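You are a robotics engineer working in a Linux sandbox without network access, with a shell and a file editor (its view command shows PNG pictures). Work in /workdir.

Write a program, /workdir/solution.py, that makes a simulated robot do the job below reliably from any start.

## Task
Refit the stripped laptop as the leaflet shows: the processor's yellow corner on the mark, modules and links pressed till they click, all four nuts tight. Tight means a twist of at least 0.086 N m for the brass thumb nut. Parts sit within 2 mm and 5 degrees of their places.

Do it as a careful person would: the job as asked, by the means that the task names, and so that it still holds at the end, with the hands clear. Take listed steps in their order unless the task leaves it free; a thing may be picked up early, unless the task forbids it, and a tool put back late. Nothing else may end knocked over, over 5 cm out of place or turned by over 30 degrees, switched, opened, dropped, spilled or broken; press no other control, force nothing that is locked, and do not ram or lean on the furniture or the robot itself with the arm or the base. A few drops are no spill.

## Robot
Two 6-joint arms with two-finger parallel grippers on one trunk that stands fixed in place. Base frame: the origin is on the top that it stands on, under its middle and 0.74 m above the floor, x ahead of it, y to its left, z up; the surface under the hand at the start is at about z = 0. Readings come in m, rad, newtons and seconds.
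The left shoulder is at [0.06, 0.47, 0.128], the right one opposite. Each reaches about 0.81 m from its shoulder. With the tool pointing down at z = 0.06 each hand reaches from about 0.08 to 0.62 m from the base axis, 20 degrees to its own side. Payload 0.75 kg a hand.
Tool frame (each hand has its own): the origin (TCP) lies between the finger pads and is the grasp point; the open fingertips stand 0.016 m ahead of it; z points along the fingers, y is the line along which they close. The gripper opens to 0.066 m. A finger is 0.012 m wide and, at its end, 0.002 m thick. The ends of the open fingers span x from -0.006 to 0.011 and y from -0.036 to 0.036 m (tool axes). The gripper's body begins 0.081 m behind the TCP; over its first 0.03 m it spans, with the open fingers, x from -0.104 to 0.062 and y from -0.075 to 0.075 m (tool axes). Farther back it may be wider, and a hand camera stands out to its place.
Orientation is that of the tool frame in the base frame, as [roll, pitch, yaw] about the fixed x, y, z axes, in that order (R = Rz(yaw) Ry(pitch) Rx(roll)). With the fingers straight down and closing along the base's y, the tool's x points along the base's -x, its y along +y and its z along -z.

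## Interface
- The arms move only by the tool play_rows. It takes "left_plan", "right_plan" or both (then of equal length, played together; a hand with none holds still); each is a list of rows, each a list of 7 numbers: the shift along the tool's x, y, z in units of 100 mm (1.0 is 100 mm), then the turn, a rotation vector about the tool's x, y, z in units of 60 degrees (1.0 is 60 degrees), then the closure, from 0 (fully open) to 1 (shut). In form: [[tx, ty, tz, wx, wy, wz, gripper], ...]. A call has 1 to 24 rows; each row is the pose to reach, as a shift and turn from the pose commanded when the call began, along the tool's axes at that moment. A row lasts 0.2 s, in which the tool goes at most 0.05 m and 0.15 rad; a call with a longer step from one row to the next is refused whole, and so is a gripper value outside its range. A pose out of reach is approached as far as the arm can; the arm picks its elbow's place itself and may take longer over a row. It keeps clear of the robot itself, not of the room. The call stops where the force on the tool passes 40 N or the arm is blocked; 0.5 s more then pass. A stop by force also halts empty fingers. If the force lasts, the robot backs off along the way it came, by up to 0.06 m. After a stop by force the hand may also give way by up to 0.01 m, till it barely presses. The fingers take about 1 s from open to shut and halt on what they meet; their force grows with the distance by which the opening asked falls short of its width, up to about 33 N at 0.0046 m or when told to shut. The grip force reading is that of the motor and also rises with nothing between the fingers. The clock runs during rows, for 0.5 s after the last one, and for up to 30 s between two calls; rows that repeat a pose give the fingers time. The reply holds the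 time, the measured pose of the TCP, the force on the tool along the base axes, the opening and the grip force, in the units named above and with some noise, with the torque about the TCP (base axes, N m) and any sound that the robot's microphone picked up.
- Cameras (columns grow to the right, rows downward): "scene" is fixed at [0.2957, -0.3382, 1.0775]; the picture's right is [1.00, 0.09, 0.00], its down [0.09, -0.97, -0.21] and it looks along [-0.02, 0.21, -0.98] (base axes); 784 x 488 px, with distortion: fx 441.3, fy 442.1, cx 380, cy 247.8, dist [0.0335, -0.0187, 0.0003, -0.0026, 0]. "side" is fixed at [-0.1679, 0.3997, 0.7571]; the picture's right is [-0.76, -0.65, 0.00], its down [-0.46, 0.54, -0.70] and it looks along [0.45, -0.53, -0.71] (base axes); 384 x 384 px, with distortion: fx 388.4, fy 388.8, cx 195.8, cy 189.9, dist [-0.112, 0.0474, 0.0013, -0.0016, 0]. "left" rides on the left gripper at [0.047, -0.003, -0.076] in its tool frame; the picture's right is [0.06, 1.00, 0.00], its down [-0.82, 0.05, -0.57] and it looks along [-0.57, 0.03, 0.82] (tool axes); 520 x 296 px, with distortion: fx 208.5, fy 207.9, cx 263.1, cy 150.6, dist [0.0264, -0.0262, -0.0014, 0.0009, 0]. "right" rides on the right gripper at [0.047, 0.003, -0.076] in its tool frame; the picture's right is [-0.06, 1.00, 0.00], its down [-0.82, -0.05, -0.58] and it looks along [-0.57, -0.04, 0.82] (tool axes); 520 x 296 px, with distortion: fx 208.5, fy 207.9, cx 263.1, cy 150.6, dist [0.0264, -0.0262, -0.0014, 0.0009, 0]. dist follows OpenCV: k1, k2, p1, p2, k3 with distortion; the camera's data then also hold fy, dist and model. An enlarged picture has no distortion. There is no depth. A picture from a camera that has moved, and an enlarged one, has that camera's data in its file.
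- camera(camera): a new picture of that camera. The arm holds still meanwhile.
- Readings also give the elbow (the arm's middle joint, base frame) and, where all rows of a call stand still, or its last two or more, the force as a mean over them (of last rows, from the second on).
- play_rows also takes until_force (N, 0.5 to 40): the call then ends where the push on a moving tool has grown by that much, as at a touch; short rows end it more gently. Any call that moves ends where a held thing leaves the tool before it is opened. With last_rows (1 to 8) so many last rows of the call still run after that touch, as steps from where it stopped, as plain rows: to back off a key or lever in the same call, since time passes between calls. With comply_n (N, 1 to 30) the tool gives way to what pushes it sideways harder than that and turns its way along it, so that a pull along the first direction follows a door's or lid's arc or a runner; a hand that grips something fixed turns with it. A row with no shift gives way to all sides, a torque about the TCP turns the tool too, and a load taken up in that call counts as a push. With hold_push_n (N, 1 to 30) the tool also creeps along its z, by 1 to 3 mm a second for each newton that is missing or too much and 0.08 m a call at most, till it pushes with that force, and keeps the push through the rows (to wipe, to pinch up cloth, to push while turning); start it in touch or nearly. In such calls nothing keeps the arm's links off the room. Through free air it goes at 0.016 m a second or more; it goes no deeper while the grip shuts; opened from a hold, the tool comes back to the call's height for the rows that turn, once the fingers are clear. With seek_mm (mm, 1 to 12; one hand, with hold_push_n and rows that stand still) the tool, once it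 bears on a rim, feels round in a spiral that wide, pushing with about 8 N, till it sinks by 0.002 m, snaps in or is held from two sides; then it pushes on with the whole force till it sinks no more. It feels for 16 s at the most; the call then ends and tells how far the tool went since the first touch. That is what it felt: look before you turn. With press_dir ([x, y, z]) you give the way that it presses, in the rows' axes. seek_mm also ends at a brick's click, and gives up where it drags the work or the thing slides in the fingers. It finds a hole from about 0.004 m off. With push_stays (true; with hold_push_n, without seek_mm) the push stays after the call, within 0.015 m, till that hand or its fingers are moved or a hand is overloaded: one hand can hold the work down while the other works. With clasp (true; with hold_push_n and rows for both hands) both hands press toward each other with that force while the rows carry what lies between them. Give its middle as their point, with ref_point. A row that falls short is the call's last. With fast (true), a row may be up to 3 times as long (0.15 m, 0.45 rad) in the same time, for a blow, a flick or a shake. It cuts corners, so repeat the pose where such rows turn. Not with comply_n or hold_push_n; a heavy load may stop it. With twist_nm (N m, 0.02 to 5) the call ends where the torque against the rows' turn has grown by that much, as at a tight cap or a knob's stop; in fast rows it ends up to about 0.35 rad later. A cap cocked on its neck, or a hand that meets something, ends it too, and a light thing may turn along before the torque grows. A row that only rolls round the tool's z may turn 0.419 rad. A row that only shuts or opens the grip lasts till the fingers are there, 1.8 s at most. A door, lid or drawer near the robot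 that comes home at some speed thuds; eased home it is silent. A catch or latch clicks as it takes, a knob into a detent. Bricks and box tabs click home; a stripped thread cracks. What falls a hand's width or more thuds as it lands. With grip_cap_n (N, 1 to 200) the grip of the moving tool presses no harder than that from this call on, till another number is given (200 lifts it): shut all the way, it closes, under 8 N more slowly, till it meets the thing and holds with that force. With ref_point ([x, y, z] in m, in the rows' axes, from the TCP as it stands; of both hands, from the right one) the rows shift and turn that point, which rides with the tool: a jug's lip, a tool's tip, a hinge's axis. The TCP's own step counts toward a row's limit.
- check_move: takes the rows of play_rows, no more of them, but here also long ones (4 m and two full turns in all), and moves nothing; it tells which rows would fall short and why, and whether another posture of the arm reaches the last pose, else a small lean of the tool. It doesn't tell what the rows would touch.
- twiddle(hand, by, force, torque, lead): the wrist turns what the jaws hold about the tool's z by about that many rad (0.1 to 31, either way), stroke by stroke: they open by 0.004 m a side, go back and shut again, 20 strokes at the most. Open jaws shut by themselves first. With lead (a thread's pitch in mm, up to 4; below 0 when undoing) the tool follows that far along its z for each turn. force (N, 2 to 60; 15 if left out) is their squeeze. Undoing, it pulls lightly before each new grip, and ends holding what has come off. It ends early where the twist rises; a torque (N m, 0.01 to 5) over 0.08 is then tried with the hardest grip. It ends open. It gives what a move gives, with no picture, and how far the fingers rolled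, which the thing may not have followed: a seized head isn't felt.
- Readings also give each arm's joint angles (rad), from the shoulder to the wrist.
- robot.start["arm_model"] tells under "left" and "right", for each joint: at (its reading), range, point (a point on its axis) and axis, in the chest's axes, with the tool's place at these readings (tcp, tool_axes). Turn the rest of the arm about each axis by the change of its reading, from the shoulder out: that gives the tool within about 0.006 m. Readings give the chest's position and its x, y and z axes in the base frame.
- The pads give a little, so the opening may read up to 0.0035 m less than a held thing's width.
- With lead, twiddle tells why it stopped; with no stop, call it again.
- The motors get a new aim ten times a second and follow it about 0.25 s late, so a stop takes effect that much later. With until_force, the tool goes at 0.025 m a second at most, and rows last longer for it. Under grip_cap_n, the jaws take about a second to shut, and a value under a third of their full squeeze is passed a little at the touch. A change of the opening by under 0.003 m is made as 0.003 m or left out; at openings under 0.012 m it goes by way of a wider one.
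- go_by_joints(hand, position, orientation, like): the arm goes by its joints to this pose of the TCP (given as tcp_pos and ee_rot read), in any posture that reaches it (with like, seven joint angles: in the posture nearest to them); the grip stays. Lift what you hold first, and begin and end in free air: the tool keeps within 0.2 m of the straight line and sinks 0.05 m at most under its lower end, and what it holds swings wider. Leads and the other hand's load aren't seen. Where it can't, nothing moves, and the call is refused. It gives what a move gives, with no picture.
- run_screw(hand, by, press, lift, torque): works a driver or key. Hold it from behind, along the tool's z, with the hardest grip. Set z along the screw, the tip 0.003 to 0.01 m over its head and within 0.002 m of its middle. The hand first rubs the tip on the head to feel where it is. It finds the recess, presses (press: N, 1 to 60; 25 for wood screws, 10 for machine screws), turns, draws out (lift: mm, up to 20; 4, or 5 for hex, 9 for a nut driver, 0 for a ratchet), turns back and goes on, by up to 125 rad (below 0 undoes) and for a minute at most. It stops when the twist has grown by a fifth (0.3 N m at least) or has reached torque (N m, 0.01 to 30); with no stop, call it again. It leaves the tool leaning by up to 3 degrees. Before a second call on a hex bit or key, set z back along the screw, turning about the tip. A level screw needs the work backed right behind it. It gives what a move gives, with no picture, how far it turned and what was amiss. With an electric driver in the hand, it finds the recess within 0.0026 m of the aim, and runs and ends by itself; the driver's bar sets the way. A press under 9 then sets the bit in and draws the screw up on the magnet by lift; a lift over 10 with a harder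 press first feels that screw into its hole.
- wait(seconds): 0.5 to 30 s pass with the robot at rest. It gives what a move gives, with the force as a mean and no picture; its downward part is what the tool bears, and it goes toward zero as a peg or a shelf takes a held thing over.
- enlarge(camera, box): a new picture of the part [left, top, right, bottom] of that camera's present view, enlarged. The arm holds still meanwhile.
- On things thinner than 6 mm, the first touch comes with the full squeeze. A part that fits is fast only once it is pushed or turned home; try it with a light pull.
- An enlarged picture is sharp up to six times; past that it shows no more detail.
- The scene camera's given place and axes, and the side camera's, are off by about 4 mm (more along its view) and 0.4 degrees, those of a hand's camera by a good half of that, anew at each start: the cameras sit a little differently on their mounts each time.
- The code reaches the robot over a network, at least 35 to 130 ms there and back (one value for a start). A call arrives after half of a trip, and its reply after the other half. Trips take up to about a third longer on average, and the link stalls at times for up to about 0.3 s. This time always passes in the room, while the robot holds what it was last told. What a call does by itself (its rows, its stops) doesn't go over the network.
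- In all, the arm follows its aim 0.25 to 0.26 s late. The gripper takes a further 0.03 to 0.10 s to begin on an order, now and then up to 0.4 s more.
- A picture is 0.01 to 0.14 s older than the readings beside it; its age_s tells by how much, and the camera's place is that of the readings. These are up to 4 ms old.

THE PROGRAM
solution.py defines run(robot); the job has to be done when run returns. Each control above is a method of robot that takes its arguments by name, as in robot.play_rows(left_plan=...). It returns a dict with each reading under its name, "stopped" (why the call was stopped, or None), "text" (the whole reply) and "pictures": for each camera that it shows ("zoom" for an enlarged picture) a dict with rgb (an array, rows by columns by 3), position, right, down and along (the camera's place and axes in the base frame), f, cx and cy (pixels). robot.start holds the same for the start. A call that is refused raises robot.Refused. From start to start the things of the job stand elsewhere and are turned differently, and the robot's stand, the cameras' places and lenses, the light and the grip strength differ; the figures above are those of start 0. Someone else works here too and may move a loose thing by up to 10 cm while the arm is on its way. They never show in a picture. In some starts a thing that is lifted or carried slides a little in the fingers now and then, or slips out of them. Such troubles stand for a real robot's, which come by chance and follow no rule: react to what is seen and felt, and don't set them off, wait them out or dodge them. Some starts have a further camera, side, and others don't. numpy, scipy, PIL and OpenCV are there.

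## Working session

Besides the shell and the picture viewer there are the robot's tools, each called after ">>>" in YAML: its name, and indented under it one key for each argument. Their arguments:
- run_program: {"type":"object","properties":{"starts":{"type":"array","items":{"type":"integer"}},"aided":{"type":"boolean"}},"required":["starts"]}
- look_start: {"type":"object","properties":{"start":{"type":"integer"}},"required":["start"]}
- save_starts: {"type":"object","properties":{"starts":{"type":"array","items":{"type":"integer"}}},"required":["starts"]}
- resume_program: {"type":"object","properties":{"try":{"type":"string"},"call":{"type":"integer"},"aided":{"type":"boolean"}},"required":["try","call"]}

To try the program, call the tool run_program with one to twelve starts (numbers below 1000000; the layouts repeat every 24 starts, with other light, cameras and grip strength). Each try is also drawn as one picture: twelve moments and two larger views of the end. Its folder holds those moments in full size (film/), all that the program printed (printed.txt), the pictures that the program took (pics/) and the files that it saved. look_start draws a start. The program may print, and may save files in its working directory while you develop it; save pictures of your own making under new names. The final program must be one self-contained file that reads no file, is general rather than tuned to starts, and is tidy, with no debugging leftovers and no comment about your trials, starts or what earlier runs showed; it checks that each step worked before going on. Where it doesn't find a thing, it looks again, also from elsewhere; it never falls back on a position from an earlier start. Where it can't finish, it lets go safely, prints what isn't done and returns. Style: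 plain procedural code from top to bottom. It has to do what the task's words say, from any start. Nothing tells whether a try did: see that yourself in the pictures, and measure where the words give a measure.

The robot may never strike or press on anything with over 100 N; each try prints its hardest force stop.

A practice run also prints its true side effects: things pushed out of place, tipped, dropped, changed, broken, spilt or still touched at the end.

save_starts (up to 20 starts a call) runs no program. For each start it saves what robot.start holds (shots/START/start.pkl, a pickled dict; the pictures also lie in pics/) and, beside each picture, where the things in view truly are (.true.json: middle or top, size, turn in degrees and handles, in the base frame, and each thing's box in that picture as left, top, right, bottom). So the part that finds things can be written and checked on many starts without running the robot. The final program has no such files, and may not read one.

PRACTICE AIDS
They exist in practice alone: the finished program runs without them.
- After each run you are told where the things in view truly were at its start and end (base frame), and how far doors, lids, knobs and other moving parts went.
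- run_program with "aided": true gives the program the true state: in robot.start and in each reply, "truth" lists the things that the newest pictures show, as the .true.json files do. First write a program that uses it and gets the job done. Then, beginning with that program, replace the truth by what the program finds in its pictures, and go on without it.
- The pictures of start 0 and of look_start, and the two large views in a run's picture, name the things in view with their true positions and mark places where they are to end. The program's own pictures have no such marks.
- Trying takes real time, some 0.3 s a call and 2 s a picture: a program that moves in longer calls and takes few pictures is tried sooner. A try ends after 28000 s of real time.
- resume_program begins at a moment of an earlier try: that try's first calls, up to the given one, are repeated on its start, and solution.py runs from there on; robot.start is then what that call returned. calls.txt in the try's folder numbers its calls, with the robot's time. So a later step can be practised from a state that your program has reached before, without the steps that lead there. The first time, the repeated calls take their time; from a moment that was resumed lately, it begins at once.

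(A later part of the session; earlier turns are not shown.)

```bash
cd /workdir && cat src/e_planning.py src/f_finding.py
```

```text
# ------------------------------------------------------------------ choosing how to hold things and where to go

LEANS = np.radians([0, 10, -10, 20, -20, 28, -28, 35, -35])
# Stances of the hand: its lean, and its skew against the sides that it grips. The bold ones serve where no other does.
UPRIGHT, USUAL = [(0.0, 0.0)], [(lean, 0.0) for lean in LEANS]
STEEP = np.radians([(lean, 0) for lean in (35, -35, 42, -42, 48, -48)])
BOLD = np.radians([(lean, skew) for lean in (35, -35, 42, -42, 48, -48) for skew in (0, 20, -20)])
SAFE_HEIGHT, PARKS = 0.052, (0.02, -0.17)


def relief(cell, without=None):
    """The height in mm of all that is known to lie about, on a millimetre grid round the laptop."""
    standing = [(cell["mat"], cell["laptop"]), (cell["bench"], cell["laptop"])] + cell["rests"]
    standing += [(thing["kind"]["model"], thing["pose"]) for thing in cell["loose"] if thing is not without]
    tops = []
    for model, place in standing:
        points = carry(inverse(cell["laptop"]) @ place, model["walls"][:, 0]) / MM
        tops += [points[first:last] for first, last in model["runs"]]
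    heights = np.zeros((1500, 1500), np.uint8)
    for top in sorted(tops, key=lambda top: top[:, 2].max()):
        fill(heights, top[None, :, :2] + 750, round(top[:, 2].max()))
    return cv2.dilate(heights, np.ones((3, 3), np.uint8))


def clearance(cell, heights, points):
    """How far the points are above what lies under them."""
    points = carry(inverse(cell["laptop"]), points)
    column, row = np.clip(points[:, :2] / MM + 750.5, 0, 1499).astype(int).T
    return points[:, 2] - heights[row, column] * MM


def both_fingers(tool, opening):
    right = FINGERTIP + [0, opening / 2, 0]
    return carry(tool, np.r_[right, right * [1, -1, 1]])


def room_behind(cell, points):
    """How far the points are from the leaflet, which leans back behind the mat, and from the walls round the table."""
    (u, v, z), (middle, reach) = carry(inverse(cell["laptop"]), points).T, cell["leaflet"]
    leaflet = np.maximum(0.87 * (0.218 + 0.57 * z - v), np.maximum(np.abs(u - middle) - reach, z - 0.28))
    return min(leaflet.min(), 0.41 - v.max(), 0.62 - u.max())


def strain(cell, arm, tool):
    """How awkward a pose is for the arm: 0 at ease, and infinite where it cannot or must not go."""
    q, body = readings_for(arm, tool), carry(tool, GRIPPER_BODY)
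    margins = np.array([(q[2] - 0.62) / 0.45, (3.0 - q[2]) / 0.2, (1.17 - q[1]) / 0.08,
                        (76 * DEG + arm["side"] * q[0]) / (7 * DEG), (2.3 - abs(q[3])) / 0.8,
                        (q[4] - 0.35) / 0.4, (2.15 - q[4]) / 0.12, (2.9 - abs(q[5])) / 0.5,
                        (norm(tool[:2, 3] - arm["shoulder"][:2]) - 0.115) / 0.09,
                        (np.linalg.norm(body[:, :2] - arm["shoulder"][:2], axis=1).min() - 0.098) / 0.04,
                        (np.linalg.norm(body[:, :2], axis=1).min() - 0.04) / 0.04,
                        (room_behind(cell, body) - 0.008) / 0.02])
    return np.inf if margins.min() < 0 else float((np.maximum(1 - margins, 0) ** 2).sum())


def hold_for(pinch, flip, lean):
    """The tool's pose in the part's frame. A leaning finger has its lowest corner near the point of the grip."""
    u, v, tip, _, along_u, _ = pinch
    slant = np.clip(lean / (20 * DEG), -1, 1)
    tip += (5.1 - 4.1 * abs(slant)) * abs(np.sin(lean))
    facing = pose(np.array([u, v, tip]) * MM, [0, 0, flip + along_u * np.pi / 2])
    return facing @ DOWN @ about(1, lean) @ pose(np.array([4.1 * slant - 2.4, 0, -16]) * MM)


def roomiest(cell, heights, tool, width, spares):
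    """The widest of the openings that lets the fingertips in as low as any, and how far they are from touching."""
    openings = [min(width + spare * MM, WIDEST) for spare in spares]
    rooms = [min(clearance(cell, heights, both_fingers(tool, (each + width) / 2)).min(),
                 clearance(cell, heights, both_fingers(tool, each)).min(), 0.002) for each in openings]
    best = int(np.argmax(np.array(rooms) > max(rooms) - 0.3 * MM))
    return openings[best], rooms[best]


def cost_at(cell, arm, heights, place, hold, width):
    """What speaks against having the part at place in this hold, with the opening that suits there."""
    tool = place @ hold
    cost = strain(cell, arm, tool) + strain(cell, arm, raised(tool, 0.03))
    if cost == np.inf or clearance(cell, heights, carry(tool, GRIPPER_BODY[:-1])).min() < 0.008:
        return np.inf, WIDEST, 0.0
    opening, room = roomiest(cell, heights, tool, width, (16, 11, 7))
    return cost + 40 * max(0.0, width + 0.011 - opening), opening, room


def ways_to_take(cell, thing, place, heights, stances):
    """Every hold in which a hand can take the thing from this place, the easiest first: after a miss, another and higher one."""
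    kind, misses, ways = thing["kind"], thing.get("misses", []), []
    flips = np.arange(0, 360, 15 if kind["round"] else 180) * DEG
    for arm, (rank, pinch), (lean, skew), flip in product(cell["arms"], enumerate(kind["grips"]), stances, flips):
        hold, width = hold_for(pinch, flip + skew, lean), pinch[5] * MM
        cost, opening, room = cost_at(cell, arm, heights, place, hold, width)
        if cost < np.inf:
            lift = np.clip((1.2 + 2 * len(misses)) * MM - room, 0, (pinch[3] - pinch[2]) * MM)
            cost += 0.3 * ((rank - len(misses)) % len(kind["grips"])) + sum(norm(tool - place @ hold) < 0.35 for tool in misses)
            cost += 2 * lean ** 2 - 0.3 * lean + abs(skew) * (3 if opening > width + 0.013 else 30)
            cost += 150 * lift + 1000 * max(0.0, -room - lift)
            ways.append({"arm": arm, "hold": raised(hold, lift), "width": width, "opening": opening,
                         "lean": lean, "cost": cost + 0.15 * np.abs(readings_for(arm, place @ hold) - arm["q"]).max()})
    return sorted(ways, key=lambda way: way["cost"])


def best_goal(cell, way, goals, heights):
    """Of the (pose, cost) goals, the one that is best reached in this hold: its whole cost and its pose."""
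    best = np.inf, None
    for goal, extra in goals:
        if extra < best[0]:
            cost, _, room = cost_at(cell, way["arm"], heights, goal, way["hold"], way["width"])
            cost += extra + 1500 * max(0.0, -room - 1.5 * MM)
            best = (cost, goal) if cost < best[0] else best
    return best


def best_way(cell, thing, place, goals, heights, stances, checked=True):
    """The easiest way to bring the thing from place to one of the goals in one hold, or None."""
    best = {"cost": np.inf}
    for way in ways_to_take(cell, thing, place, heights, stances)[:40]:
        if way["cost"] < best["cost"]:
            cost, goal = best_goal(cell, way, goals, heights)
            if way["cost"] + cost < best["cost"] and (not checked or can_reach(cell, way["arm"], place @ way["hold"])):
                best = dict(way, cost=way["cost"] + cost, goal=goal)
    return best if best["cost"] < np.inf else None


def can_reach(cell, arm, tool):
    """Ask the robot whether the arm gets to this pose without meeting its own body."""
    way = [tool_at(arm, arm["q"])]
    for stage in (raised(tool, 0.06), tool):
        q = way_between(arm, joints_at(arm, way[-1]), readings_for(arm, stage))
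        way += [tool_at(arm, q[k]) for k in np.linspace(0, len(q) - 1, 6).astype(int)[1:]]
    rows = [row_between(tool_at(arm, arm["q"] + arm["lead"]), each, arm["closure"]) for each in way[1:]]
    answer = cell["robot"].check_move(**{arm["hand"] + "_plan": rows})
    short = "".join(str(why) for key, why in answer.items() if "fall short" in key)
    return not ("robot's body" in short and str(len(rows)) in short.split("(")[0])


def spun(kind, place):
    """The poses that are as good as place: for a round thing, any turn of it."""
    return [place @ about(2, turn) for turn in np.arange(0, 360, 20 if kind["round"] else 360) * DEG]


def landings(cell, thing, heights):
    """Places in the battery's bay, or on the battery once that is in, where the thing can be set down for a new hold."""
    kind, places = thing["kind"], []
    footprint = np.vstack([kind["model"]["points"] * scale for scale in ([1.3, 1.15, 0], [1.15, 0, 0])])
    for u in (0, -35, 35, -65, 65):
        for turn in np.arange(0, 1 if kind["round"] and not thing.get("upside down") else 360, 45) * DEG:
            place = cell["laptop"] @ pose([u * MM, -70 * MM, 0], [0, 0, turn])
            under = -clearance(cell, heights, carry(place, footprint))
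            if np.ptp(under) < 0.5 * MM:
                places.append(raised(place, under.max()))
    return places


def head_of(cell, thing):
    """Where a nut's head points. One that is found on its side is taken to have tipped off the mat's nearest edge."""
    if not thing["kind"]["toppled"]:
        return -thing["pose"][:3, 2]
    on_mat = gap(cell["laptop"], thing["pose"])[:3] - (cell["mat"]["high"] + cell["mat"]["low"]) / 2
    outward = cell["laptop"][:3, :2] @ (on_mat / (cell["mat"]["high"] - cell["mat"]["low"]))[:2] ** 5
    return thing["pose"][:3, 0] * np.copysign(1, thing["pose"][:3, 0] @ thing.get("head", outward))


def plan_tipping(cell, thing, heights):
    """How to tip a nut by leaning the hand: from its head onto its side, or from its side onto its foot.

    Where there is no room for the latter, the nut is first carried off and laid with its head away from the robot."""
    place, best = thing["pose"], {"cost": np.inf}
    head, spots = place[:3, :3].T @ head_of(cell, thing), landings(cell, thing, heights)
    middle, tips = (7.5 * MM, [(60 * DEG, True), (0, False)]) if thing["kind"]["toppled"] else (4.5 * MM, [(70 * DEG, False)])
    for way in ways_to_take(cell, thing, place, heights, USUAL):
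        for angle, stands in tips:
            tipped = pose([0, 0, 8.6 * MM], -np.sign(way["lean"]) * angle * way["hold"][:3, 1]) @ pose([0, 0, -middle])
            if way["cost"] > best["cost"] or abs(way["lean"]) < 0.45 * angle or (stands and tipped[2, :3] @ head < 0.5):
                continue
            goals = [(spot @ tipped, 0.0 if stands else 7 - 3 * (spot @ tipped)[0, :3] @ head) for spot in spots]
            cost, goal = best_goal(cell, way, goals, heights)
            if way["cost"] + cost < best["cost"] and can_reach(cell, way["arm"], place @ way["hold"]):
                lying = goal[:3, :3] @ head
                after = {"kind": cell["kinds"]["nut" if stands else "toppled nut"], "head": lying,
                         "pose": pose((goal @ inverse(tipped))[:3, 3], [0, 0, np.arctan2(lying[1], lying[0])])}
                best = dict(way, cost=way["cost"] + cost, goal=goal, final=False, after=after)
    return best if best["cost"] < np.inf else None


def topplings(cell, thing, heights):
    """The poses, swung well past upright, from which a part that lay on its face topples onto a landing, with their costs."""
    model, spots, goals = thing["kind"]["model"], landings(cell, thing, heights), []
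    for drop, side in product((6, 16, 26), (-1, 1)):
        axis = side * hold_for(thing["kind"]["grips"][0], 0, 0)[:3, 1]
        swung = pose(np.cross([0, 0, 1], axis) * (model["high"] - model["low"]) / 3, 110 * DEG * axis)
        goals += [(raised(spot @ swung, drop * MM - corners(model, swung)[:, 2].min()), 0.04 * drop) for spot in spots]
    return goals


def plan(cell, thing, seat):
    """How to take the thing: straight to its seat where one hold serves for both, else to a landing on the way.

    For one that lies on its face, the place where it is turned over stands for the seat."""
    kind, heights = thing["kind"], relief(cell, thing)
    if kind["toppled"] or thing.get("upside down"):
        return plan_tipping(cell, thing, heights)
    seats, stances = [(each, 0.0) for each in spun(kind, seat)], UPRIGHT if kind["round"] else USUAL
    if kind["overturned"]:
        seats, stances = topplings(cell, thing, heights), STEEP
    direct = best_way(cell, thing, thing["pose"], seats, heights, stances)
    if direct and direct["cost"] < 3.5:
        return dict(direct, final=True)
    stages = []
    for place in landings(cell, thing, heights):
        onward = best_way(cell, thing, place, seats, heights, stances, checked=False)
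        if onward:
            stages += [(each, onward["cost"] + 2.5) for each in spun(kind, place)]
    stages.sort(key=by_score)
    relay = best_way(cell, thing, thing["pose"], stages, heights, USUAL)
    if direct and (not relay or direct["cost"] < relay["cost"]):
        return dict(direct, final=True)
    relay = relay or best_way(cell, thing, thing["pose"], stages, heights, BOLD)
    return relay and dict(relay, final=False)


def outline_of(arm, tool):
    """Points of the gripper and of what it holds."""
    held = [corners(arm["held"]["kind"]["model"], tool @ inverse(arm["hold"]))] if arm["held"] else []
    return np.vstack([carry(tool, GRIPPER_BODY), both_fingers(tool, arm["opening"])] + held)


def travel(cell, arm, tool):
    """Go to a pose over everything on the table, low, and clear of the leaflet. The other arm makes room."""
    for other in cell["arms"]:
        if other["adrift"] if other is arm else other["busy"]:
            park(cell, other)
    arm["busy"] = True
    here = true_tool(arm)
    if norm(gap(here, tool)[:3]) < 0.045 and norm((tool - here)[:2, 3]) < 0.022 and norm(gap(here, tool)[3:]) < 0.3:
        return move(cell, arm, tool, pace=0.015)
    routes = []
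    for radius in (1.0, 0.44, 0.36):
        stops = [raised(end, max(0.0, SAFE_HEIGHT - outline_of(arm, end)[:, 2].min())) for end in (here, tool)]
        for k, end in enumerate(stops[:]):
            out = np.r_[end[:2, 3] - arm["shoulder"][:2], 0]
            stops.insert(k + 1, pose(-out * max(0.0, 1 - radius / norm(out))) @ end)
        joints = [readings_for(arm, stop) for stop in stops]
        passed = [outline_of(arm, true_tool(arm, q)) for a, b in zip(joints, joints[1:]) for q in way_between(arm, a, b)[::3]]
        extra = max(0.0, SAFE_HEIGHT - np.vstack(passed)[:, 2].min())
        routes.append(([raised(stop, extra) for stop in stops], min(room_behind(cell, np.vstack(passed)), 0.015)))
        if routes[-1][1] >= 0.015:
            break
    stops = max(routes, key=by_score)[0]
    return move(cell, arm, *stops) or move(cell, arm, tool, pace=0.015)


def park(cell, arm, outward=PARKS[0]):
    """Put the arm aside, out of the scene camera's and the other arm's way, with its command set to its readings."""
    place = pose(arm["shoulder"] + [0.17, arm["side"] * outward, 0.12], [0, 0, np.arctan2(arm["side"] * outward, 0.17)])
    here = true_tool(arm)
    move(cell, arm, raised(here, max(0.0, 0.1 - here[2, 3])), place @ DOWN)
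    arm["busy"] = outward < 0
    here = tool_at(arm, arm["q"])
    with suppress(cell["robot"].Refused):
        take_readings(arm, cell["robot"].go_by_joints(hand=arm["hand"], position=here[:3, 3].tolist(),
                                                     orientation=Rotation.from_matrix(here[:3, :3]).as_euler("xyz").tolist()))
        arm.update(lead=np.zeros(6), adrift=False)


# ------------------------------------------------------------------ finding the laptop and the parts

SCENE_DOUBT = [0.02, 0.02, 0.008, 0.003, 0.003, 0.05]
FLAT = ("processor", "radio card", "drive", "memory module")


def find_laptop(cell):
    """Find the laptop with the scene camera. Returns the overview, or None."""
    view, rest = enlarged(cell, "scene", cell["scene"]), pose([0.3, 0, 0], [0, 0, -np.pi / 2])
    guesses = likely_places(view, cell["bench"], rest, (0.15, 0.3), np.arange(-20, 21, 4) * DEG, 4, 110)
    found = [match([view], cell["bench"], guess, SCENE_DOUBT, 0.012) for guess, _ in guesses]
    cell["laptop"] = max(found, key=by_score, default=[rest])[0]
    whole = overview(cell)
    place, score = match([whole], cell["bench"], cell["laptop"], SCENE_DOUBT, 0.004)
    cell["laptop"] = pose([*place[:2, 3], 0], [0, 0, heading(place)])
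    return whole if score > 0.25 else None


def find_leaflet(cell, view):
    """Note how far to the side the leaflet stands, if the view shows where one of its white margins ends."""
    u, up = np.meshgrid(np.arange(-350, 351.0), np.arange(20, 120.0, 2))
    sheet = carry(cell["laptop"], np.stack([u, 218 + 0.5 * up, 0.87 * up], axis=-1) * MM)
    light = sample(view["rgb"], project(view, sheet)).min(axis=2)
    dull, bright = np.percentile(np.clip(light / (np.percentile(light, 99) + 1), 0.45, 0.75), [25, 85], axis=0)
    middles = np.arange(230, 471)
    steps = [dull[middles + side * 205] - bright[middles + side * np.arange(216, 230)[:, None]].max(axis=0) for side in (-1, 1)]
    scores = np.convolve(np.maximum(steps, 0).sum(axis=0), np.ones(5) / 5, "same")
    if scores.max() > 0.12:
        cell["leaflet"] = u[0, middles[scores.argmax()]] * MM, 0.222


def survey_table(cell, view):
    """Set the scene camera's pose right by the laptop, and look for the missing parts in its overview."""
    found = [match([view], cell["bench"], cell["laptop"], SCENE_DOUBT, reach) for reach in (0.004, 0.012)]
    place, score = max(found, key=by_score)
    if score > 0.25:
        cell["scene"]["pose"] = view["pose"] = cell["laptop"] @ inverse(place) @ view["pose"]
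    find_leaflet(cell, view)
    survey(cell, view, carry(cell["laptop"], [0, 0.015, 0.009]), (0.32, 0.53), 4)


def calibrate(cell, arm):
    """Learn the arm's errors from its fingertips and from views of the laptop in unlike postures."""
    views = []
    for u, v, turn, lean in [(150, 0, 1.5, 0), (100, -60, 1.5, 0), (40, -60, -0.75, 0.4), (150, -60, -0.75, 0.4),
                             (150, 60, -1.5, 0.4), (150, 60, -2.3, -0.35)]:
        spot = carry(cell["laptop"], [-u * MM * arm["side"], v * MM, 0.1])
        inward = np.arctan2(*(arm["shoulder"] - spot)[1::-1])
        tool = pose(spot, [0, 0, inward + turn * arm["side"]]) @ DOWN @ about(1, lean)
        if strain(cell, arm, tool) < np.inf and not travel(cell, arm, tool):
            if not views:
                tips = dict(look(cell, arm, both_fingers(true_tool(arm), arm["opening"] + 0.02)), blind=[])
                learn(arm, tips, fingertips(arm["opening"]))
            views.append(look(cell, arm))
            learn(arm, views[-1], cell["bench"], cell["laptop"])
    if len(views) < 3:
        return False
    arm["doubt"] = np.diag(ARM_DOUBT ** 2)
    learn(arm, tips, fingertips(arm["opening"]))
    return sum(learn(arm, view, cell["bench"], cell["laptop"]) for view in views) > 2


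def overlap(one, other):
    """Whether two sightings are of the same thing: the middle of one lies on the other."""
    for a, b in ((one, other), (other, one)):
        model = a["kind"]["model"]
        spot = (inverse(a["pose"]) @ b["pose"])[:2, 3]
        if (spot > 0.9 * model["low"][:2]).all() and (spot < 0.9 * model["high"][:2]).all():
            return True
    return False


def missing(cell, *names):
    known = [thing["kind"]["name"] for thing in cell["loose"] + cell["fitted"]]
    return any(known.count(name) < len(cell["kinds"][name]["seats"]) for name in names)


def resting(cell, heights, view, place):
    """A sighting's pose, slid along the line of sight till it rests on what is known to lie there."""
    toward = view["pose"][:3, 3] - place[:3, 3]
    line = place[:3, 3] + np.outer(np.linspace(0.04, 0, 41) - place[2, 3], toward / toward[2])
    return pose(line[np.argmin(clearance(cell, heights, line) > 0.5 * MM)], place[:3, :3])


def looks_like_brass(cell, thing):
    """Whether some known thing that is coloured much like a nut lies just where one seems to be."""
    patch = thing["patch"]
    own = paint(patch, thing["kind"]["model"], thing["pose"]) >= 0
    known = [(cell["bench"], cell["laptop"])] + [(other["kind"]["model"], other["pose"]) for other in cell["loose"]]
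    warm = [model["colours"][paint(patch, model, at)] @ [1, 0, -1] > 60 for model, at in known]
    return any((own & each).sum() > 0.3 * own.sum() for each in warm)


def looks_like_laptop(cell, thing):
    """Whether the laptop's own colour accounts for a part that seems to lie on its face."""
    patch, model, bench = thing["patch"], thing["kind"]["model"], cell["bench"]
    own = paint(patch, model, thing["pose"]) >= 0
    seen, under, slab = [tints(np.median(colours, axis=0)) for colours in
                         (patch["rgb"][own], bench["colours"][paint(patch, bench, cell["laptop"])[own]], model["colours"][:1])]
    return norm(under - slab) < 0.22 or norm(seen - under) < norm(seen - slab)


def adopt(cell, least):
    """Count the best sightings, down to the least score, among the loose things, as far as such things are missing.

    Each try that came to nothing at its place counts against one. Only a sure one may lie on a thing of another sort."""
    rated = [(thing, score - 0.2 * sum(other["kind"]["name"] == thing["kind"]["name"] and overlap(thing, other)
                                       for other in cell["mirages"])) for thing, score in cell["sightings"]]
    for thing, score in sorted(rated, key=lambda each: (each[0]["kind"]["name"] == "nut", -each[1])):
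        name = thing["kind"]["name"]
        known = [other for other in cell["loose"] + cell["fitted"]
                 if other["kind"]["name"].endswith(name.split()[-1])] + (cell["loose"] if score < SURE else [])
        if score > least and missing(cell, name) and not any(overlap(thing, other) for other in known):
            mistaken = name == "nut" and looks_like_brass(cell, thing)
            if not (mistaken or thing["kind"]["overturned"] and looks_like_laptop(cell, thing)):
                cell["loose"].append(thing)


def survey(cell, view, around, reach, count):
    """Look at so many places within reach of a point for each missing thing, but not at the pictures on the leaflet."""
    heights = relief(dict(cell, loose=[]))
    for kind in cell["kinds"].values():
        if missing(cell, kind["name"]):
            for place, score in sightings(view, kind, around, reach, count * (3 if kind["name"] == "nut" else 1)):
                rest = resting(cell, heights, view, place)
                if abs(rest[2, 3] - place[2, 3]) > 5 * MM:
                    found = [(place, score), recognise([view], kind, rest, 0.005)]
                    found = [(at, rating - 0.2 * (at[2, 3] < rest[2, 3] - 6 * MM)) for at, rating in found]
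                    place, score = max(found, key=by_score)
                if room_behind(cell, np.linspace(place[:3, 3], view["pose"][:3, 3], 100)) > -0.005:
                    patch = cropped(view, corners(kind["model"], place))
                    cell["sightings"].append(({"kind": kind, "pose": place, "patch": patch}, score))
    adopt(cell, FAIR)


def survey_from_near(cell, spot):
    """Look for the missing things round a spot, with the hand's camera that best looks down on it."""
    point, ways = np.r_[spot[:2], 0.013], []
    for turn in np.arange(12) * np.pi / 6:
        for lean in (0, 0.3, -0.3, 0.6, -0.6):
            tool = pose(point, [0, 0, turn]) @ DOWN @ about(1, lean) @ pose([0.045, 0, -0.19])
            ways += [(tool, strain(cell, arm, tool) + 4 * (lean - 0.25) ** 2, arm) for arm in cell["arms"]]
    tool, cost, arm = min(ways, key=by_score)
    if cost < np.inf:
        travel(cell, arm, tool)
        set_opening(cell, arm, WIDEST)
        survey(cell, look(cell, arm, point + disc(0, 0, 0.11) @ np.eye(2, 3)), point, 0.12, 2)


def search(cell, *names):
    """Look for the missing things of these names: under the hand that worked last, with the scene camera, and all over.

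    A flat part that is nowhere to be seen is from then on also looked for as lying on its face."""
    last, cell["sightings"] = true_tool(max(cell["arms"], key=lambda arm: arm["busy"]))[:3, 3], []
    if missing(cell, *names):
        survey_from_near(cell, last)
    for outward in PARKS:
        if missing(cell, *names):
            for arm in cell["arms"]:
                park(cell, arm, outward)
            survey_table(cell, overview(cell))
    spots = carry(cell["laptop"], [(0.15 * u, 0.15 * v, 0) for u in range(-3, 4) for v in (-1.5, -0.5, 0.5, 1.5)])
    for spot in sorted(spots, key=lambda spot: norm(spot - last)):
        if missing(cell, *names):
            survey_from_near(cell, spot)
    for name in FLAT:
        if name in names and missing(cell, name):
            cell["kinds"]["overturned " + name] = overturned(cell["kinds"][name])
    adopt(cell, LIKELY)
    if missing(cell, *names):
        cell["mirages"] = []


def loose_ones(cell, name, seat):
    """The loose things of this name: first those that lie in the laptop, where they are in the way, then the nearest."""
    def remoteness(thing):
        outside = (np.abs(gap(cell["laptop"], thing["pose"])[:2]) > cell["bench"]["high"][:2]).any()
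        return outside, norm(gap(thing["pose"], seat)[:3])

    return sorted((thing for thing in cell["loose"] if thing["kind"]["name"] == name), key=remoteness)


def forget(cell, thing):
    cell["loose"] = [other for other in cell["loose"] if other is not thing]
```

```bash
cd /workdir && cat src/b_models.py; cat dbg.sh; cat dev/dbg.py
```

```text
# ------------------------------------------------------------------ what the things look like
# Lengths are in mm. u runs to the right and v away from the reader of the leaflet; a part's foot is at height 0.

GREY, DARK, BLACK, WHITE = (115, 116, 124), (58, 60, 64), (30, 30, 33), (200, 198, 195)
GREEN, RED, BLUE, YELLOW, COPPER = (38, 86, 62), (180, 52, 50), (45, 90, 160), (200, 165, 40), (145, 78, 38)
STEEL, BRASS = (140, 140, 150, 1), (180, 140, 50, 1)
FLOOR, BOARD, RIM, SOCKET, BOSS, NUT_FOOT, STUD_TIP = 17.0, 19.5, 21.9, 22.6, 26.6, 29.8, 36.6
SINK_STUDS, BATTERY_STUDS = [(33, 46), (-33, 46)], [(101, -70), (-101, -70)]


def decal(outline, height, colour, layer=1):
    return outline, height + 0.02 * layer, height + 0.02 * layer, colour


def ear(u, v, radius, hole, foot, top, colour):
    return [(disc(u, v, radius), foot, top, colour), decal(disc(u, v, hole), top, STEEL)]


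def socket(outline, foot, colour):
    return [(outline, foot, SOCKET, BLACK), decal(outline, SOCKET, colour)]


def mat_prisms():
    return [(box(0, 46, 862, 333, 8), 0, 8, WHITE)]


def laptop_prisms():
    outer, inner = box(0, 0, 329.8, 227.8, 8.5), box(0, 0, 324.1, 222.1, 5.8)
    board = [(84, 110), (-84, 110), (-84, 30), (-161, 30), (-161, -38), (-12, -38), (-12, -31), (96, -31), (96, 30),
             (84, 30)]
    prisms = [(outer, FLOOR, FLOOR, GREY), (np.r_[outer, outer[:1], inner[:1], inner[::-1]], FLOOR, RIM, DARK),
              (np.array(board), FLOOR, BOARD, GREEN), *socket(box(0, -23, 22, 12), BOARD, RED),
              *socket(box(89, 10, 12, 14), BOARD, YELLOW), *socket(box(120, -31, 30, 22), FLOOR, WHITE),
              *socket(box(0, 62, 37.5, 37.5), BOARD, WHITE)]
    for side in (-1, 1):
        prisms += [decal(disc(120 * side, 66, 27), FLOOR, DARK), decal(box(138 * side, -76, 34, 58, 3), FLOOR, DARK),
                   *socket(box(40 * side, 11, 68, 30), BOARD, WHITE), *socket(box(-119, 19 * side - 4, 78, 22), BOARD, WHITE)]
        prisms += [(box(u * side, 44, 7.8, 7.8, 1), BOARD, 22.4, (85, 85, 88)) for u in (54, 66)]
    for u, v in SINK_STUDS + BATTERY_STUDS:
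        prisms += [(disc(u, v, 4), BOARD if v > 0 else FLOOR, BOSS, STEEL), (disc(u, v, 1.8), BOSS, 35.0, STEEL)]
    return prisms


def laptop_shape(prisms):
    """The laptop's model, without the inner edge of its rim: that is lost in a shadow whose border looks like it."""
    model = shape(prisms, 1.5, (150, 155, 160))
    u, v, height = np.abs(model["points"].T) / MM
    keep = ~np.isclose(height, RIM) | (u > 162.5) | (v > 111.5)
    return dict(model, **{key: model[key][keep] for key in ("points", "ways", "faces", "drops")})


def speaker_prisms(side, mark):
    return [(box(0, 0, 33.7, 57.5, 2.6), 0, 12, DARK), decal(box(0, 26.5, 26, 2.8), 12, mark),
            decal(disc(0, -11.2, 14.6), 12, (85, 87, 82)), decal(disc(0, -11.2, 11.5), 12, (35, 35, 38, 1), 2),
            decal(disc(0, 16, 12.5, 8.8), 12, (35, 35, 38, 1)),
            *ear(8 * side, 33, 4.6, 2, 0, 3.1, mark), *ear(-21 * side, -24, 4.6, 2, 0, 3.1, mark)]


def fan_prisms():
    return [(np.r_[[(28, 31), (-28, 31)], disc(0, 0, 28, start=180)], 0, 12, STEEL), decal(disc(0, 0, 20), 12, BLACK),
            *ear(27, -22, 5, 2, 0, 3.1, (42, 42, 45)), *ear(-27, -22, 5, 2, 0, 3.1, (42, 42, 45))]


def port_prisms():
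    return [(box(0, 0, 58, 34, 1.5), 0, 2.6, (85, 48, 135)), (box(-24, 0, 9, 14), 2.6, 5.4, YELLOW),
            (box(19, 9, 19.8, 14.3), 2.6, 9.8, STEEL), (box(19, -9, 19.8, 14.3), 2.6, 9.8, STEEL),
            *ear(13, 21, 4.8, 2, 0, 2.62, BRASS), *ear(-19, -21, 4.8, 2, 0, 2.62, BRASS)]


def processor_prisms():
    corner = np.array([(0, 0), (7.4, 0), (0, 7.4)])
    return [(box(0, 0, 37.6, 37.6), 0, 1.3, GREEN), (box(0, 0, 29.9, 29.9, 2.5), 1.3, 4.3, STEEL),
            decal(corner - 18.4, 1.3, YELLOW), decal(corner - 14.05, 4.3, YELLOW)]


def sink_prisms():
    u = np.r_[22, np.linspace(32, 98, 13), 146]
    t = np.clip((u - 32) / 66, 0, 1)
    middle, slope = np.c_[u, 4 + 38 * t * t * (3 - 2 * t)], 38 * 6 * t * (1 - t) / 66
    aside = 4.5 * np.c_[-slope, np.ones(len(u))] / np.hypot(slope, 1)[:, None]
    pipe = np.r_[middle - aside, (middle + aside)[::-1]]
    prisms = [(box(0, 0, 44, 44, 2.8), 9.9, 12.3, COPPER), (box(0, 4, 43.6, 19.5, 2), 12.3, 18.6, (40, 41, 44)),
              (pipe, 12.3, 15.8, COPPER), ((pipe * [-1, 1])[::-1], 12.3, 15.8, COPPER)]
    for side in (-1, 1):
        prisms += [(box(119.5 * side, 42.5, 47.5, 9.6), 0, 12.2, BLACK), (box(25 * side, -16, 6, 8), 9.9, 12.35, STEEL),
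                   *ear(33 * side, -16, 6.5, 2.4, 9.9, 12.4, STEEL)]
    return prisms


def radio_prisms():
    return [(box(0, 0, 30, 22), 0, 1.2, GREEN), decal(box(13, 0, 3.4, 18.7), 1.2, BRASS),
            (box(-2.2, 0, 23.9, 20.9, 1.2), 1.2, 4.9, WHITE), decal(box(-2.2, -3.9, 7.9, 7.9), 4.9, (100, 100, 100))]


def drive_prisms():
    return [(box(0, 0, 78, 22), 0, 1.2, (38, 38, 40)), decal(box(37, 0, 3.3, 18.8), 1.2, BRASS),
            (box(-3, 0, 69.3, 22), 1.2, 8, (160, 92, 35)), decal(box(-3, 0, 44.1, 7.1), 8, WHITE)]


def memory_prisms():
    return [(box(0, 0, 68, 30), 0, 1.2, BLUE), decal(box(0, 13, 63, 3.4), 1.2, (130, 120, 110, 1)),
            (box(0, -2.3, 65.5, 24.8, 0.5), 1.2, 5.1, BLUE), decal(box(0, -2, 46, 11.1), 5.1, WHITE)]


def battery_prisms():
    prisms = [(box(0, 0, 183.2, 51.4, 1.8), 0, 13, (52, 52, 55)), decal(box(0, 0, 150.5, 40.3), 13, (175, 175, 172)),
              (box(0, 32, 22, 10), 1.6, 5.5, RED)]
    for side in (-1, 1):
        prisms += [(box(94.5 * side, 0, 7, 9.8), 10.1, 12.9, (52, 52, 55)),
                   *ear(101 * side, 0, 6.5, 2.4, 10.1, 12.95, (52, 52, 55))]
    return prisms


def red_link_prisms():
    """With the O and the stems of its print POWER, which tells its ends apart."""
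    return [(box(0, 0, 22, 25, 1.4), 0, 8, RED), decal(disc(0, -4.3, 1.8), 8, WHITE), decal(disc(0, -4.3, 1), 8, RED, 2),
            *[decal(box(0, v, 3.6, 0.85), 8, WHITE) for v in (-9.1, 3, 6.5)]]


def yellow_link_prisms():
    """With the O of its print PORTS."""
    return [(box(0, 0, 28, 14, 1.4), 0, 8, YELLOW), decal(disc(-4.2, 0, 2.2), 8, BLACK), decal(disc(-4.2, 0, 1.4), 8, YELLOW, 2)]


def nut_prisms():
    return [(disc(0, 0, 7.5), 0, 9, BRASS), decal(disc(0, 0, 2.3), 9, (50, 45, 35))]


def lying_nut(view, place):
    """A nut on its side as this view shows it: its silhouette, and its nearer face with the hole."""
    near = 1 if carry(inverse(place), view["pose"][:3, 3])[0] > 0 else -1
    far, face, hole = [np.c_[np.full(48, u * near), disc(0, 7.3, radius)][::near]
                       for u, radius in ((-4.5, 7.5), (4.5, 7.5), (4.5, 2.3))]
    rims = np.r_[far, face]
    hull = cv2.convexHull(project(view, carry(place, rims * MM)).astype(np.float32), clockwise=True, returnPoints=False)
    return shape([decal(rims[hull[:, 0]], 0, BRASS), decal(face, 0, BRASS, 2), decal(hole, 0, (50, 45, 35, 1), 3)], 0.6)


def fingertips(opening):
    """The outline of the fingers as the hand camera sees it, before a brighter ground, in the tool's frame."""
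    right = np.array([(15.0, 20.4, -24), (7.1, 2.5, 16), (7.5, 0, 16), (-2.7, 0, 16), (-17.3, 4.1, -24), (-10, 30, -24)])
    right = right + [0, opening / MM / 2, 0]
    return shape([(box(0, 0, 2000, 2000) @ np.eye(2, 3) + [0, 0, 100], -0.01, -0.01, GREY), (right, 0, 0, BLACK),
                  (right[::-1] * [1, -1, 1], 0, 0, BLACK)], 0.4)


# Points in the tool's frame: what a finger hides from the hand camera, its tip, and the gripper's body.
FINGER_BULK = [MM * np.array([(-2.9, -0.2, 16.2), (7.8, -0.2, 16.2), (7.6, 2.7, 16.2), (-17.5, 3.7, -24), (15.5, 21, -24)]),
               MM * np.array([(-17.5, 3.7, -24), (10, 10, -6), (7, 48, -8), (-2, 68, -14), (-36, 110, -62), (-33, 2, -60)])]
FINGERTIP = MM * np.array([(x + spread * up, y + 0.45 * up * (y > 0), 16 - up) for up in (0, 6, 14)
                           for x, spread in ((-2.7, -0.36), (2.5, 0), (7.5, 0.2)) for y in (0, 2.2)])
GRIPPER_BODY = MM * np.array([(-104, 30, -95), (-104, -30, -95), (-104, 30, -135), (-104, -30, -135), (20, 75, -81),
                              (20, -75, -81), (-20, 75, -81), (-20, -75, -81), (64, 20, -76), (64, -20, -76),
                              (64, 0, -110), (0, 0, 16)])


def kind_of(prisms, seats, grips, entry, alike=(180,), pivot=(0, 0, 0), clicks=False, ink=()):
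    """seats: (u, v, height) in the laptop. entry: how far above its seat the part meets its pins or guides.
    grips: (u, v, lowest and highest height of the fingertips, whether they close along u, width).
    alike: the turns about pivot after which it looks much the same. ink: points of its print that are blank at its other end."""
    return {"prisms": prisms, "model": shape(prisms, 0.6), "sole": shape([(prisms[0][0], 0, 0, GREY)], 50),
            "seats": seats, "grips": grips, "entry": entry * MM,
            "alike": np.radians(alike), "pivot": np.multiply(pivot, MM), "clicks": clicks, "ink": np.multiply(ink, MM)}


def all_kinds():
    speaker_grips = [(0, v, 4, 8, True, 33.7) for v in (0, -8, 10)]
    kinds = {
        "blue speaker": kind_of(speaker_prisms(-1, BLUE), [(-138, -76, FLOOR)], speaker_grips + [(4, 0, 6, 8, False, 57.5)], 8.3),
        "red speaker": kind_of(speaker_prisms(1, RED), [(138, -76, FLOOR)], speaker_grips + [(-4, 0, 6, 8, False, 57.5)], 8.3),
        "fan": kind_of(fan_prisms(), [(-120, 66, FLOOR), (120, 66, FLOOR)],
                       [(0, 6, 4, 8, True, 56), (0, 1.5, 6, 8, False, 59)], 8.3, (90, 180, 270)),
        "port board": kind_of(port_prisms(), [(129, 10, FLOOR)], [(24, 0, 3.8, 6, False, 32.3)], 8.3),
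        "processor": kind_of(processor_prisms(), [(0, 62, SOCKET)],
                             [(0, 0, 2.3, 2.5, along_u, 29.9) for along_u in (True, False)], 3, (90, 180, 270)),
        "heat sink": kind_of(sink_prisms(), [(0, 62, FLOOR)], [(0, 4, 13.8, 15, False, 19.5)], 10, ()),
        "radio card": kind_of(radio_prisms(), [(120, -31, SOCKET)], [(-4, 0, 2.1, 2.4, False, 20.9)], 3,
                              pivot=(-2.2, 0, 0), clicks=True),
        "drive": kind_of(drive_prisms(), [(-119, 15, SOCKET), (-119, -23, SOCKET)],
                         [(u, 0, 2.5, 4.5, False, 22) for u in (-2, -15, 12)], 3, pivot=(-3, 0, 0), clicks=True),
        "memory module": kind_of(memory_prisms(), [(-40, 11, SOCKET), (40, 11, SOCKET)],
                                 [(u, -2.3, 2.3, 2.6, False, 24.8) for u in (0, -14, 14)], 3, pivot=(0, -2.2, 0), clicks=True),
        "battery": kind_of(battery_prisms(), [(0, -70, FLOOR)], [(0, 0, 7, 9, False, 51.4)], 10),
        "red link": kind_of(red_link_prisms(), [(0, -29, SOCKET)],
                            [(0, 0, 2.5, 4.5, True, 22), (0, 0, 2.5, 4.5, False, 25)], 3, (90, 180, 270), clicks=True),
        "yellow link": kind_of(yellow_link_prisms(), [(96, 10, SOCKET)],
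                               [(u, 0, 2.5, 4.5, False, 14) for u in (0, 7)] + [(0, 0, 2.5, 4.5, True, 28)], 3, clicks=True,
                               ink=[(4.7, v, 8) for v in np.linspace(-1, 1, 5)]),
        "nut": kind_of(nut_prisms(), [(u, v, STUD_TIP) for u, v in SINK_STUDS + BATTERY_STUDS],
                       [(0, 0, 3, 5.5, False, 15)], 0, ()),
        "toppled nut": kind_of([(box(0, 0, 9, 14), 3, 12, BRASS)], [],
                               [(u, 0, 4.5, 6, False, 15) for u in (0, -2, 2)] + [(0, 0, 6, 11, True, 9)], 0, (45, 90, 135))}
    kinds["toppled nut"]["model"]["as seen"] = lying_nut
    for name, kind in kinds.items():
        kind.update(name=name.replace("toppled ", ""), round=name == "nut", toppled=name == "toppled nut", overturned=False)
    return kinds


def overturned(kind):
    """The kind of a small flat part that lies on its face: a plain and glossy slab, whose edges may be faint."""
    (outline, _, thick, colour), top = kind["prisms"][0], kind["model"]["high"][2] / MM
    deep = np.ptp(outline[:, 1])
    slab = kind_of([(outline, top - thick, top, np.add(colour, 18))], [], [(0, 0, top - 3, top - 2, False, deep)], 0, (90,))
    slab["model"]["contrast"] = 0.1
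    return {**kind, **slab, "overturned": True}
#!/bin/bash
# usage: dbg.sh 'python lines appended'
cat /workdir/src/[a-y]_*.py /workdir/dev/dbg.py > /workdir/solution.py; echo "$1" >> /workdir/solution.py; python -m py_compile /workdir/solution.py


# ================= development wrapper (never in the final file)
import time, pickle, os, traceback
from PIL import Image
np.set_printoptions(precision=1, suppress=True, linewidth=200)
_LOG = open("log.txt", "w"); _S = {"keys": set(), "n": 0, "t": 0.0, "truth": None, "depth": 0, "pic": 0, "cell": None}
_NAME = {'blue marked speaker':'blue speaker','red marked speaker':'red speaker','blower fan':'fan','purple port board':'port board','copper heat sink':'heat sink','solid state drive':'drive','flat battery':'battery','brass thumb nut':'nut'}
def tilt_of(a):
    return np.arccos(np.clip(a[2, 2], -1, 1))
def log(*a):
    print(f"{_S['n']:4d} {_S['t']:6.0f}", " " * _S["depth"], *a, file=_LOG, flush=True)
def _p(T):
    L = inverse(_S["cell"]["laptop"]) @ T if _S["cell"] and "laptop" in _S["cell"] else T
    return f"[{L[0,3]/MM:.1f} {L[1,3]/MM:.1f} {L[2,3]/MM:.1f} h{heading(L)/DEG:.1f} t{tilt_of(L)/DEG:.1f}]"
def _g(g):
    return f"{g[:3]/MM}{g[3:]/DEG}"
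class _Proxy:
    def __init__(s, r): s.r = r; s.start = r.start; s.Refused = r.Refused; _S["keys"] |= set(r.start)
    def __getattr__(s, name):
        def call(**k):
            _S["n"] += 1
            rep = getattr(s.r, name)(**k)
            _S["t"] = rep.get("time", _S["t"]); _S["truth"] = rep.get("truth", _S["truth"]); _S["rep"] = rep
            odd = {key: v for key, v in rep.items() if key not in _S["keys"] and "mean" not in key and "joints allow" not in key and key not in ("truth", "stops so far", "every row is in reach")}
            if name == "twiddle": log("twiddle", k, rep["text"][:1500].replace("\n", " | "))
            elif rep.get("stopped") or (odd and name != "enlarge"): log("REPLY", name, rep.get("stopped"), str(odd)[:400])
            return rep
        return call
def _overlay(view, model, T, covers=()):
    im = view["rgb"].clip(0, 255).astype("u1").copy()
    model = model["as seen"](view, T) if "as seen" in model else model
    m = edge_matches(view, model, T, covers, 3)
    if m is not None:
        off, w, _ = edge_terms(m, T, 0.8)
        for p, ww, w0 in zip(m["spot"], w, m["weight"]):
            cv2.circle(im, tuple(int(x) for x in p * 16), 10, (0, 255, 0) if ww > 0.4 * w0 else (255, 0, 255), -1, cv2.LINE_AA, 4)
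    return im
def _save(tag, view, model=None, T=None, covers=(), **extra):
    _S["pic"] += 1; f = f"d{_S['pic']:03d}_{tag}"
    if SAVE:
        Image.fromarray(_overlay(view, model, T, covers) if model else view["rgb"].clip(0, 255).astype("u1")).save(f + ".jpg", quality=90)
    if SAVE > 1:
        pickle.dump(dict(view={k: (v.clip(0, 255).astype("u1") if k == "rgb" else v) for k, v in view.items()}, T=T, **extra), open(f + ".pkl", "wb"))
    return f
def _wrap(name, after=None, before=None):
    if name not in globals(): return
    inner = globals()[name]
    def outer(*a, **k):
        pre = before(*a, **k) if before else None
        t0 = time.process_time(); _S["depth"] += 1; _S.setdefault("stack", []).append(name)
        try: r = inner(*a, **k)
        finally: _S["depth"] -= 1; _S["stack"].pop()
        if after:
            try: after(r, pre, time.process_time() - t0, *a, **k)
            except Exception: log("dbg error", traceback.format_exc()[-300:])
        return r
    globals()[name] = outer
def _kind(model):
    return next((n for n, k in _S["cell"]["kinds"].items() if k["model"] is model), "other").replace(" ", "")
def _truth(name, T):
    best = None
    for t in (_S["truth"] or {}).get("things", []) if isinstance(_S["truth"], dict) else (_S["truth"] or []):
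        if _NAME.get(t["name"], t["name"]) == name:
            d = np.array(t["centre"]) - T[:3, 3]
            if best is None or norm(d) < norm(best[0]): best = d, t
    return "" if best is None else f"truth {np.array(best[1]['centre'])/MM} z{best[1].get('foot_top_z')} yaw {best[1].get('yaw')} tilt {best[1].get('tilt')}"
def _a_match(r, pre, dt, views, model, guess, doubt, search, covers=(), prior=None):
    if not {"recognise", "sightings", "find_laptop"} & set(_S["stack"]):
        log("match", _kind(model), _p(r[0]), f"s{r[1]:.2f}", "d", _g(gap(guess, r[0])), _save(_kind(model), views[-1], model, r[0], covers, guess=guess))
def _a_rec(r, pre, dt, views, kind, guess, search, covers=()):
    if not {"sightings", "survey"} & set(_S["stack"]):
        log("recognise", _kind(kind["model"]), _p(r[0]), f"s{r[1]:.2f}", "d", _g(gap(guess, r[0])), _save("r" + _kind(kind["model"]), views[-1], kind["model"], r[0], covers, guess=guess))
def _b_learn(arm, view, *a, **k): return true_tool(arm, view["q"]) @ TIP
def _a_learn(r, pre, dt, arm, view, model, place=None, covers=()):
    T = true_tool(arm, view["q"]) if place is None else place
    share = fit([view], model, T, [1e-6] * 6, 0, covers)[1]
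    log("learn", arm["hand"], r, f"share {share:.2f}", "tip moved", _g(gap(pre, true_tool(arm, view["q"]) @ TIP)), _save("learn", view, model, T, covers, cov=[(_kind(m), t) for m, t in covers], nprisms=len(_S["cell"]["prisms"]), errors=arm["errors"], hand=arm["hand"]))
def _a_plan(r, pre, dt, cell, thing, seat):
    log("plan", thing["kind"]["name"], _p(thing["pose"]), r and f"{r['arm']['hand']} lean {r['lean']/DEG:.0f} cost {r['cost']:.1f} final {r['final']} open {r['opening']/MM:.0f} hold {r['hold'][:3,3]/MM} goal {_p(r['goal'])}", f"{dt:.0f}s")
def _tip(arm, target):
    return f"off {(true_tool(arm) @ TIP - target @ TIP)[:3, 3] / MM} rot {gap(target, true_tool(arm))[3:] / DEG} F {arm['force']}"
def _a_survey(r, pre, dt, cell, view, *a):
    log("survey", f"{dt:.0f}s", _save("survey", view, args=a, cell=pickle.dumps({k: cell[k] for k in ("laptop", "prisms", "rests")}), loose=[(_kind(t["kind"]["model"]), t["pose"]) for t in cell["loose"]], fitted=[(_kind(t["kind"]["model"]), t["pose"]) for t in cell["fitted"]]), " ".join(f"{_kind(t['kind']['model'])[:8]}{s:.2f}" for t, s in sorted(cell["sightings"], key=by_score)[::-1][:3]))
def _a_adopt(r, pre, dt, cell, least):
    for t in cell["loose"][pre:]: log("   adopt", _kind(t["kind"]["model"]), _p(t["pose"]), [round(float(s), 2) for o, s in cell["sightings"] if o is t])
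_wrap("adopt", _a_adopt, lambda cell, *a: len(cell["loose"]))
_wrap("search", lambda r, p, dt, cell, *names: log("search ->", not missing(cell, *names), f"{dt:.0f}s"))
def _b_fit(cell, name, number):
    log("=====", name, number); _S["cell"] = cell
    _dump(cell)
def _dump(cell):
    hook = cell["kinds"]["toppled nut"]["model"].pop("as seen")
    pickle.dump({k: v for k, v in cell.items() if k != "robot"}, open(f"cell{_S['n']}.pkl", "wb"))
    cell["kinds"]["toppled nut"]["model"]["as seen"] = hook
def _load(robot, path):
    cell = pickle.load(open("/workdir/runs/" + path, "rb")); cell["robot"] = robot; _S["cell"] = cell
    _S["n"] = int(path.split("cell")[1][:-4]); fresh = all_kinds()
    for name, kind in cell["kinds"].items(): kind.update(fresh[name])
    cell.setdefault("sightings", [])
    return cell
def _a_fit(r, pre, dt, cell, name, number):
    t = cell["fitted"][-1] if r else None
    log("RESULT", name, number, r, t and _p(t["pose"]), t and _truth(name, t["pose"]))
def _b_park(cell, *a, **k): _S["cell"] = cell
_wrap("park", lambda r, p, dt, cell, arm, *a, **k: log("park", arm["hand"]), _b_park)
_wrap("match", _a_match); _wrap("recognise", _a_rec); _wrap("sightings"); _wrap("learn", _a_learn, _b_learn); _wrap("plan", _a_plan)
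_wrap("find_laptop", lambda r, p, dt, cell: log("laptop", cell["laptop"][:3, 3] / MM, heading(cell["laptop"]) / DEG, f"{dt:.0f}s"))
_wrap("survey", _a_survey, lambda cell, *a: len(cell["loose"])); _wrap("fit_part", _a_fit, _b_fit)
_wrap("calibrate", lambda r, p, dt, cell, arm: log("calibrated", r, arm["errors"] * 1000))
def _b_target(cell, arm, target, *a, **k): _S["target"] = target; return _S["n"]
_wrap("steer", lambda r, p, dt, cell, arm, target, *a, **k: log("steer", r, _S["n"] - p, _tip(arm, target)), _b_target)
_wrap("lower", lambda r, p, dt, cell, arm, target, *a, **k: log("lower", _S["n"] - p, _tip(arm, target)), _b_target)
_FINE = open("fine.txt", "w"); _PLAYS = []
def _a_play(r, pre, dt, cell, arm, aims, *a, **k):
    _PLAYS.append((_S["n"], _S["t"], arm["hand"], list(_S["stack"]), pre[0], pre[1], np.array(aims), arm["q"], arm["force"], r))
    if {"steer", "lower", "push"} & set(_S["stack"]):
        print(_S["n"], _S["stack"][-1], arm["hand"][0], len(aims), _tip(arm, _S["target"]), "dcmd", (aims[-1] - pre[0] - pre[1]) * 1000, "dq", (arm["q"] - pre[0]) * 1000, "lead", arm["lead"] * 1000, file=_FINE, flush=True)
_wrap("play", _a_play, lambda cell, arm, *a, **k: (arm["q"], arm["lead"]))
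_wrap("push", lambda r, p, dt, cell, arm, force, *a, **k: log("push", force, r, _tip(arm, _S["target"]), cell["heard"]))
_wrap("travel", lambda r, p, dt, cell, arm, tool: log("travel", r, _tip(arm, tool)))
_wrap("set_opening", lambda r, p, dt, cell, arm, o, *a, **k: log("opening", f"{o/MM:.1f} -> {arm['opening']/MM:.1f} grip {_S['rep'].get(arm['hand'] + '_finger_force')}"))
for _n in ("spot", "take", "put", "tighten", "thread_on", "withstands_pull", "grip_anew", "put_back", "grip"):
    _wrap(_n, lambda r, p, dt, *a, _n=_n, **k: log(_n, "->", r))
_wrap("inspect", lambda r, p, dt, *a, **k: log("inspect ->", r / [MM, MM, DEG, DEG]))
_wrap("settle", lambda r, p, dt, cell, thing, seat, fitted, doubt: log("settle", fitted, doubt))
def _b_wring(*a): _S["tw"] = []
_wrap("wring", lambda r, p, dt, cell, arm, seat: log("wring ->", r, " ".join(f"{100*t:.0f}" for t in _S["tw"]), _st(cell, arm), cell["heard"]), _b_wring)
def _a_stroke(r, p, dt, cell, arm, seat, angle, **k):
    if "wring" in _S["stack"]:
        _S["tw"].append(arm["twist"]); print(_S["n"], "wring", r, _st(cell, arm), file=_FINE, flush=True)
    else: log("stroke", f"{angle:.2f}", r and r[:90], _st(cell, arm), cell["heard"])
def _st(cell, arm): return f"q6 {arm['q'][5]:.3f} twist {arm['twist']} tip {(inverse(cell['laptop']) @ true_tool(arm) @ TIP @ pose([2.4*MM,0,0]))[:3, 3] / MM} lead {arm['lead'] * 1000} F {arm['force']} {arm['opening']/MM:.1f}"
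_wrap("stroke", _a_stroke)
_run = run
def run(robot):
    try: _run(_Proxy(robot))
    except BaseException:
        log(traceback.format_exc()); print("CRASH")
    finally: pickle.dump(_PLAYS, open("plays.pkl", "wb"))
    log("END")
START = int(os.getcwd().split("start")[-1].split("/")[0]) if "start" in os.getcwd() else -1
SAVE = 2
```

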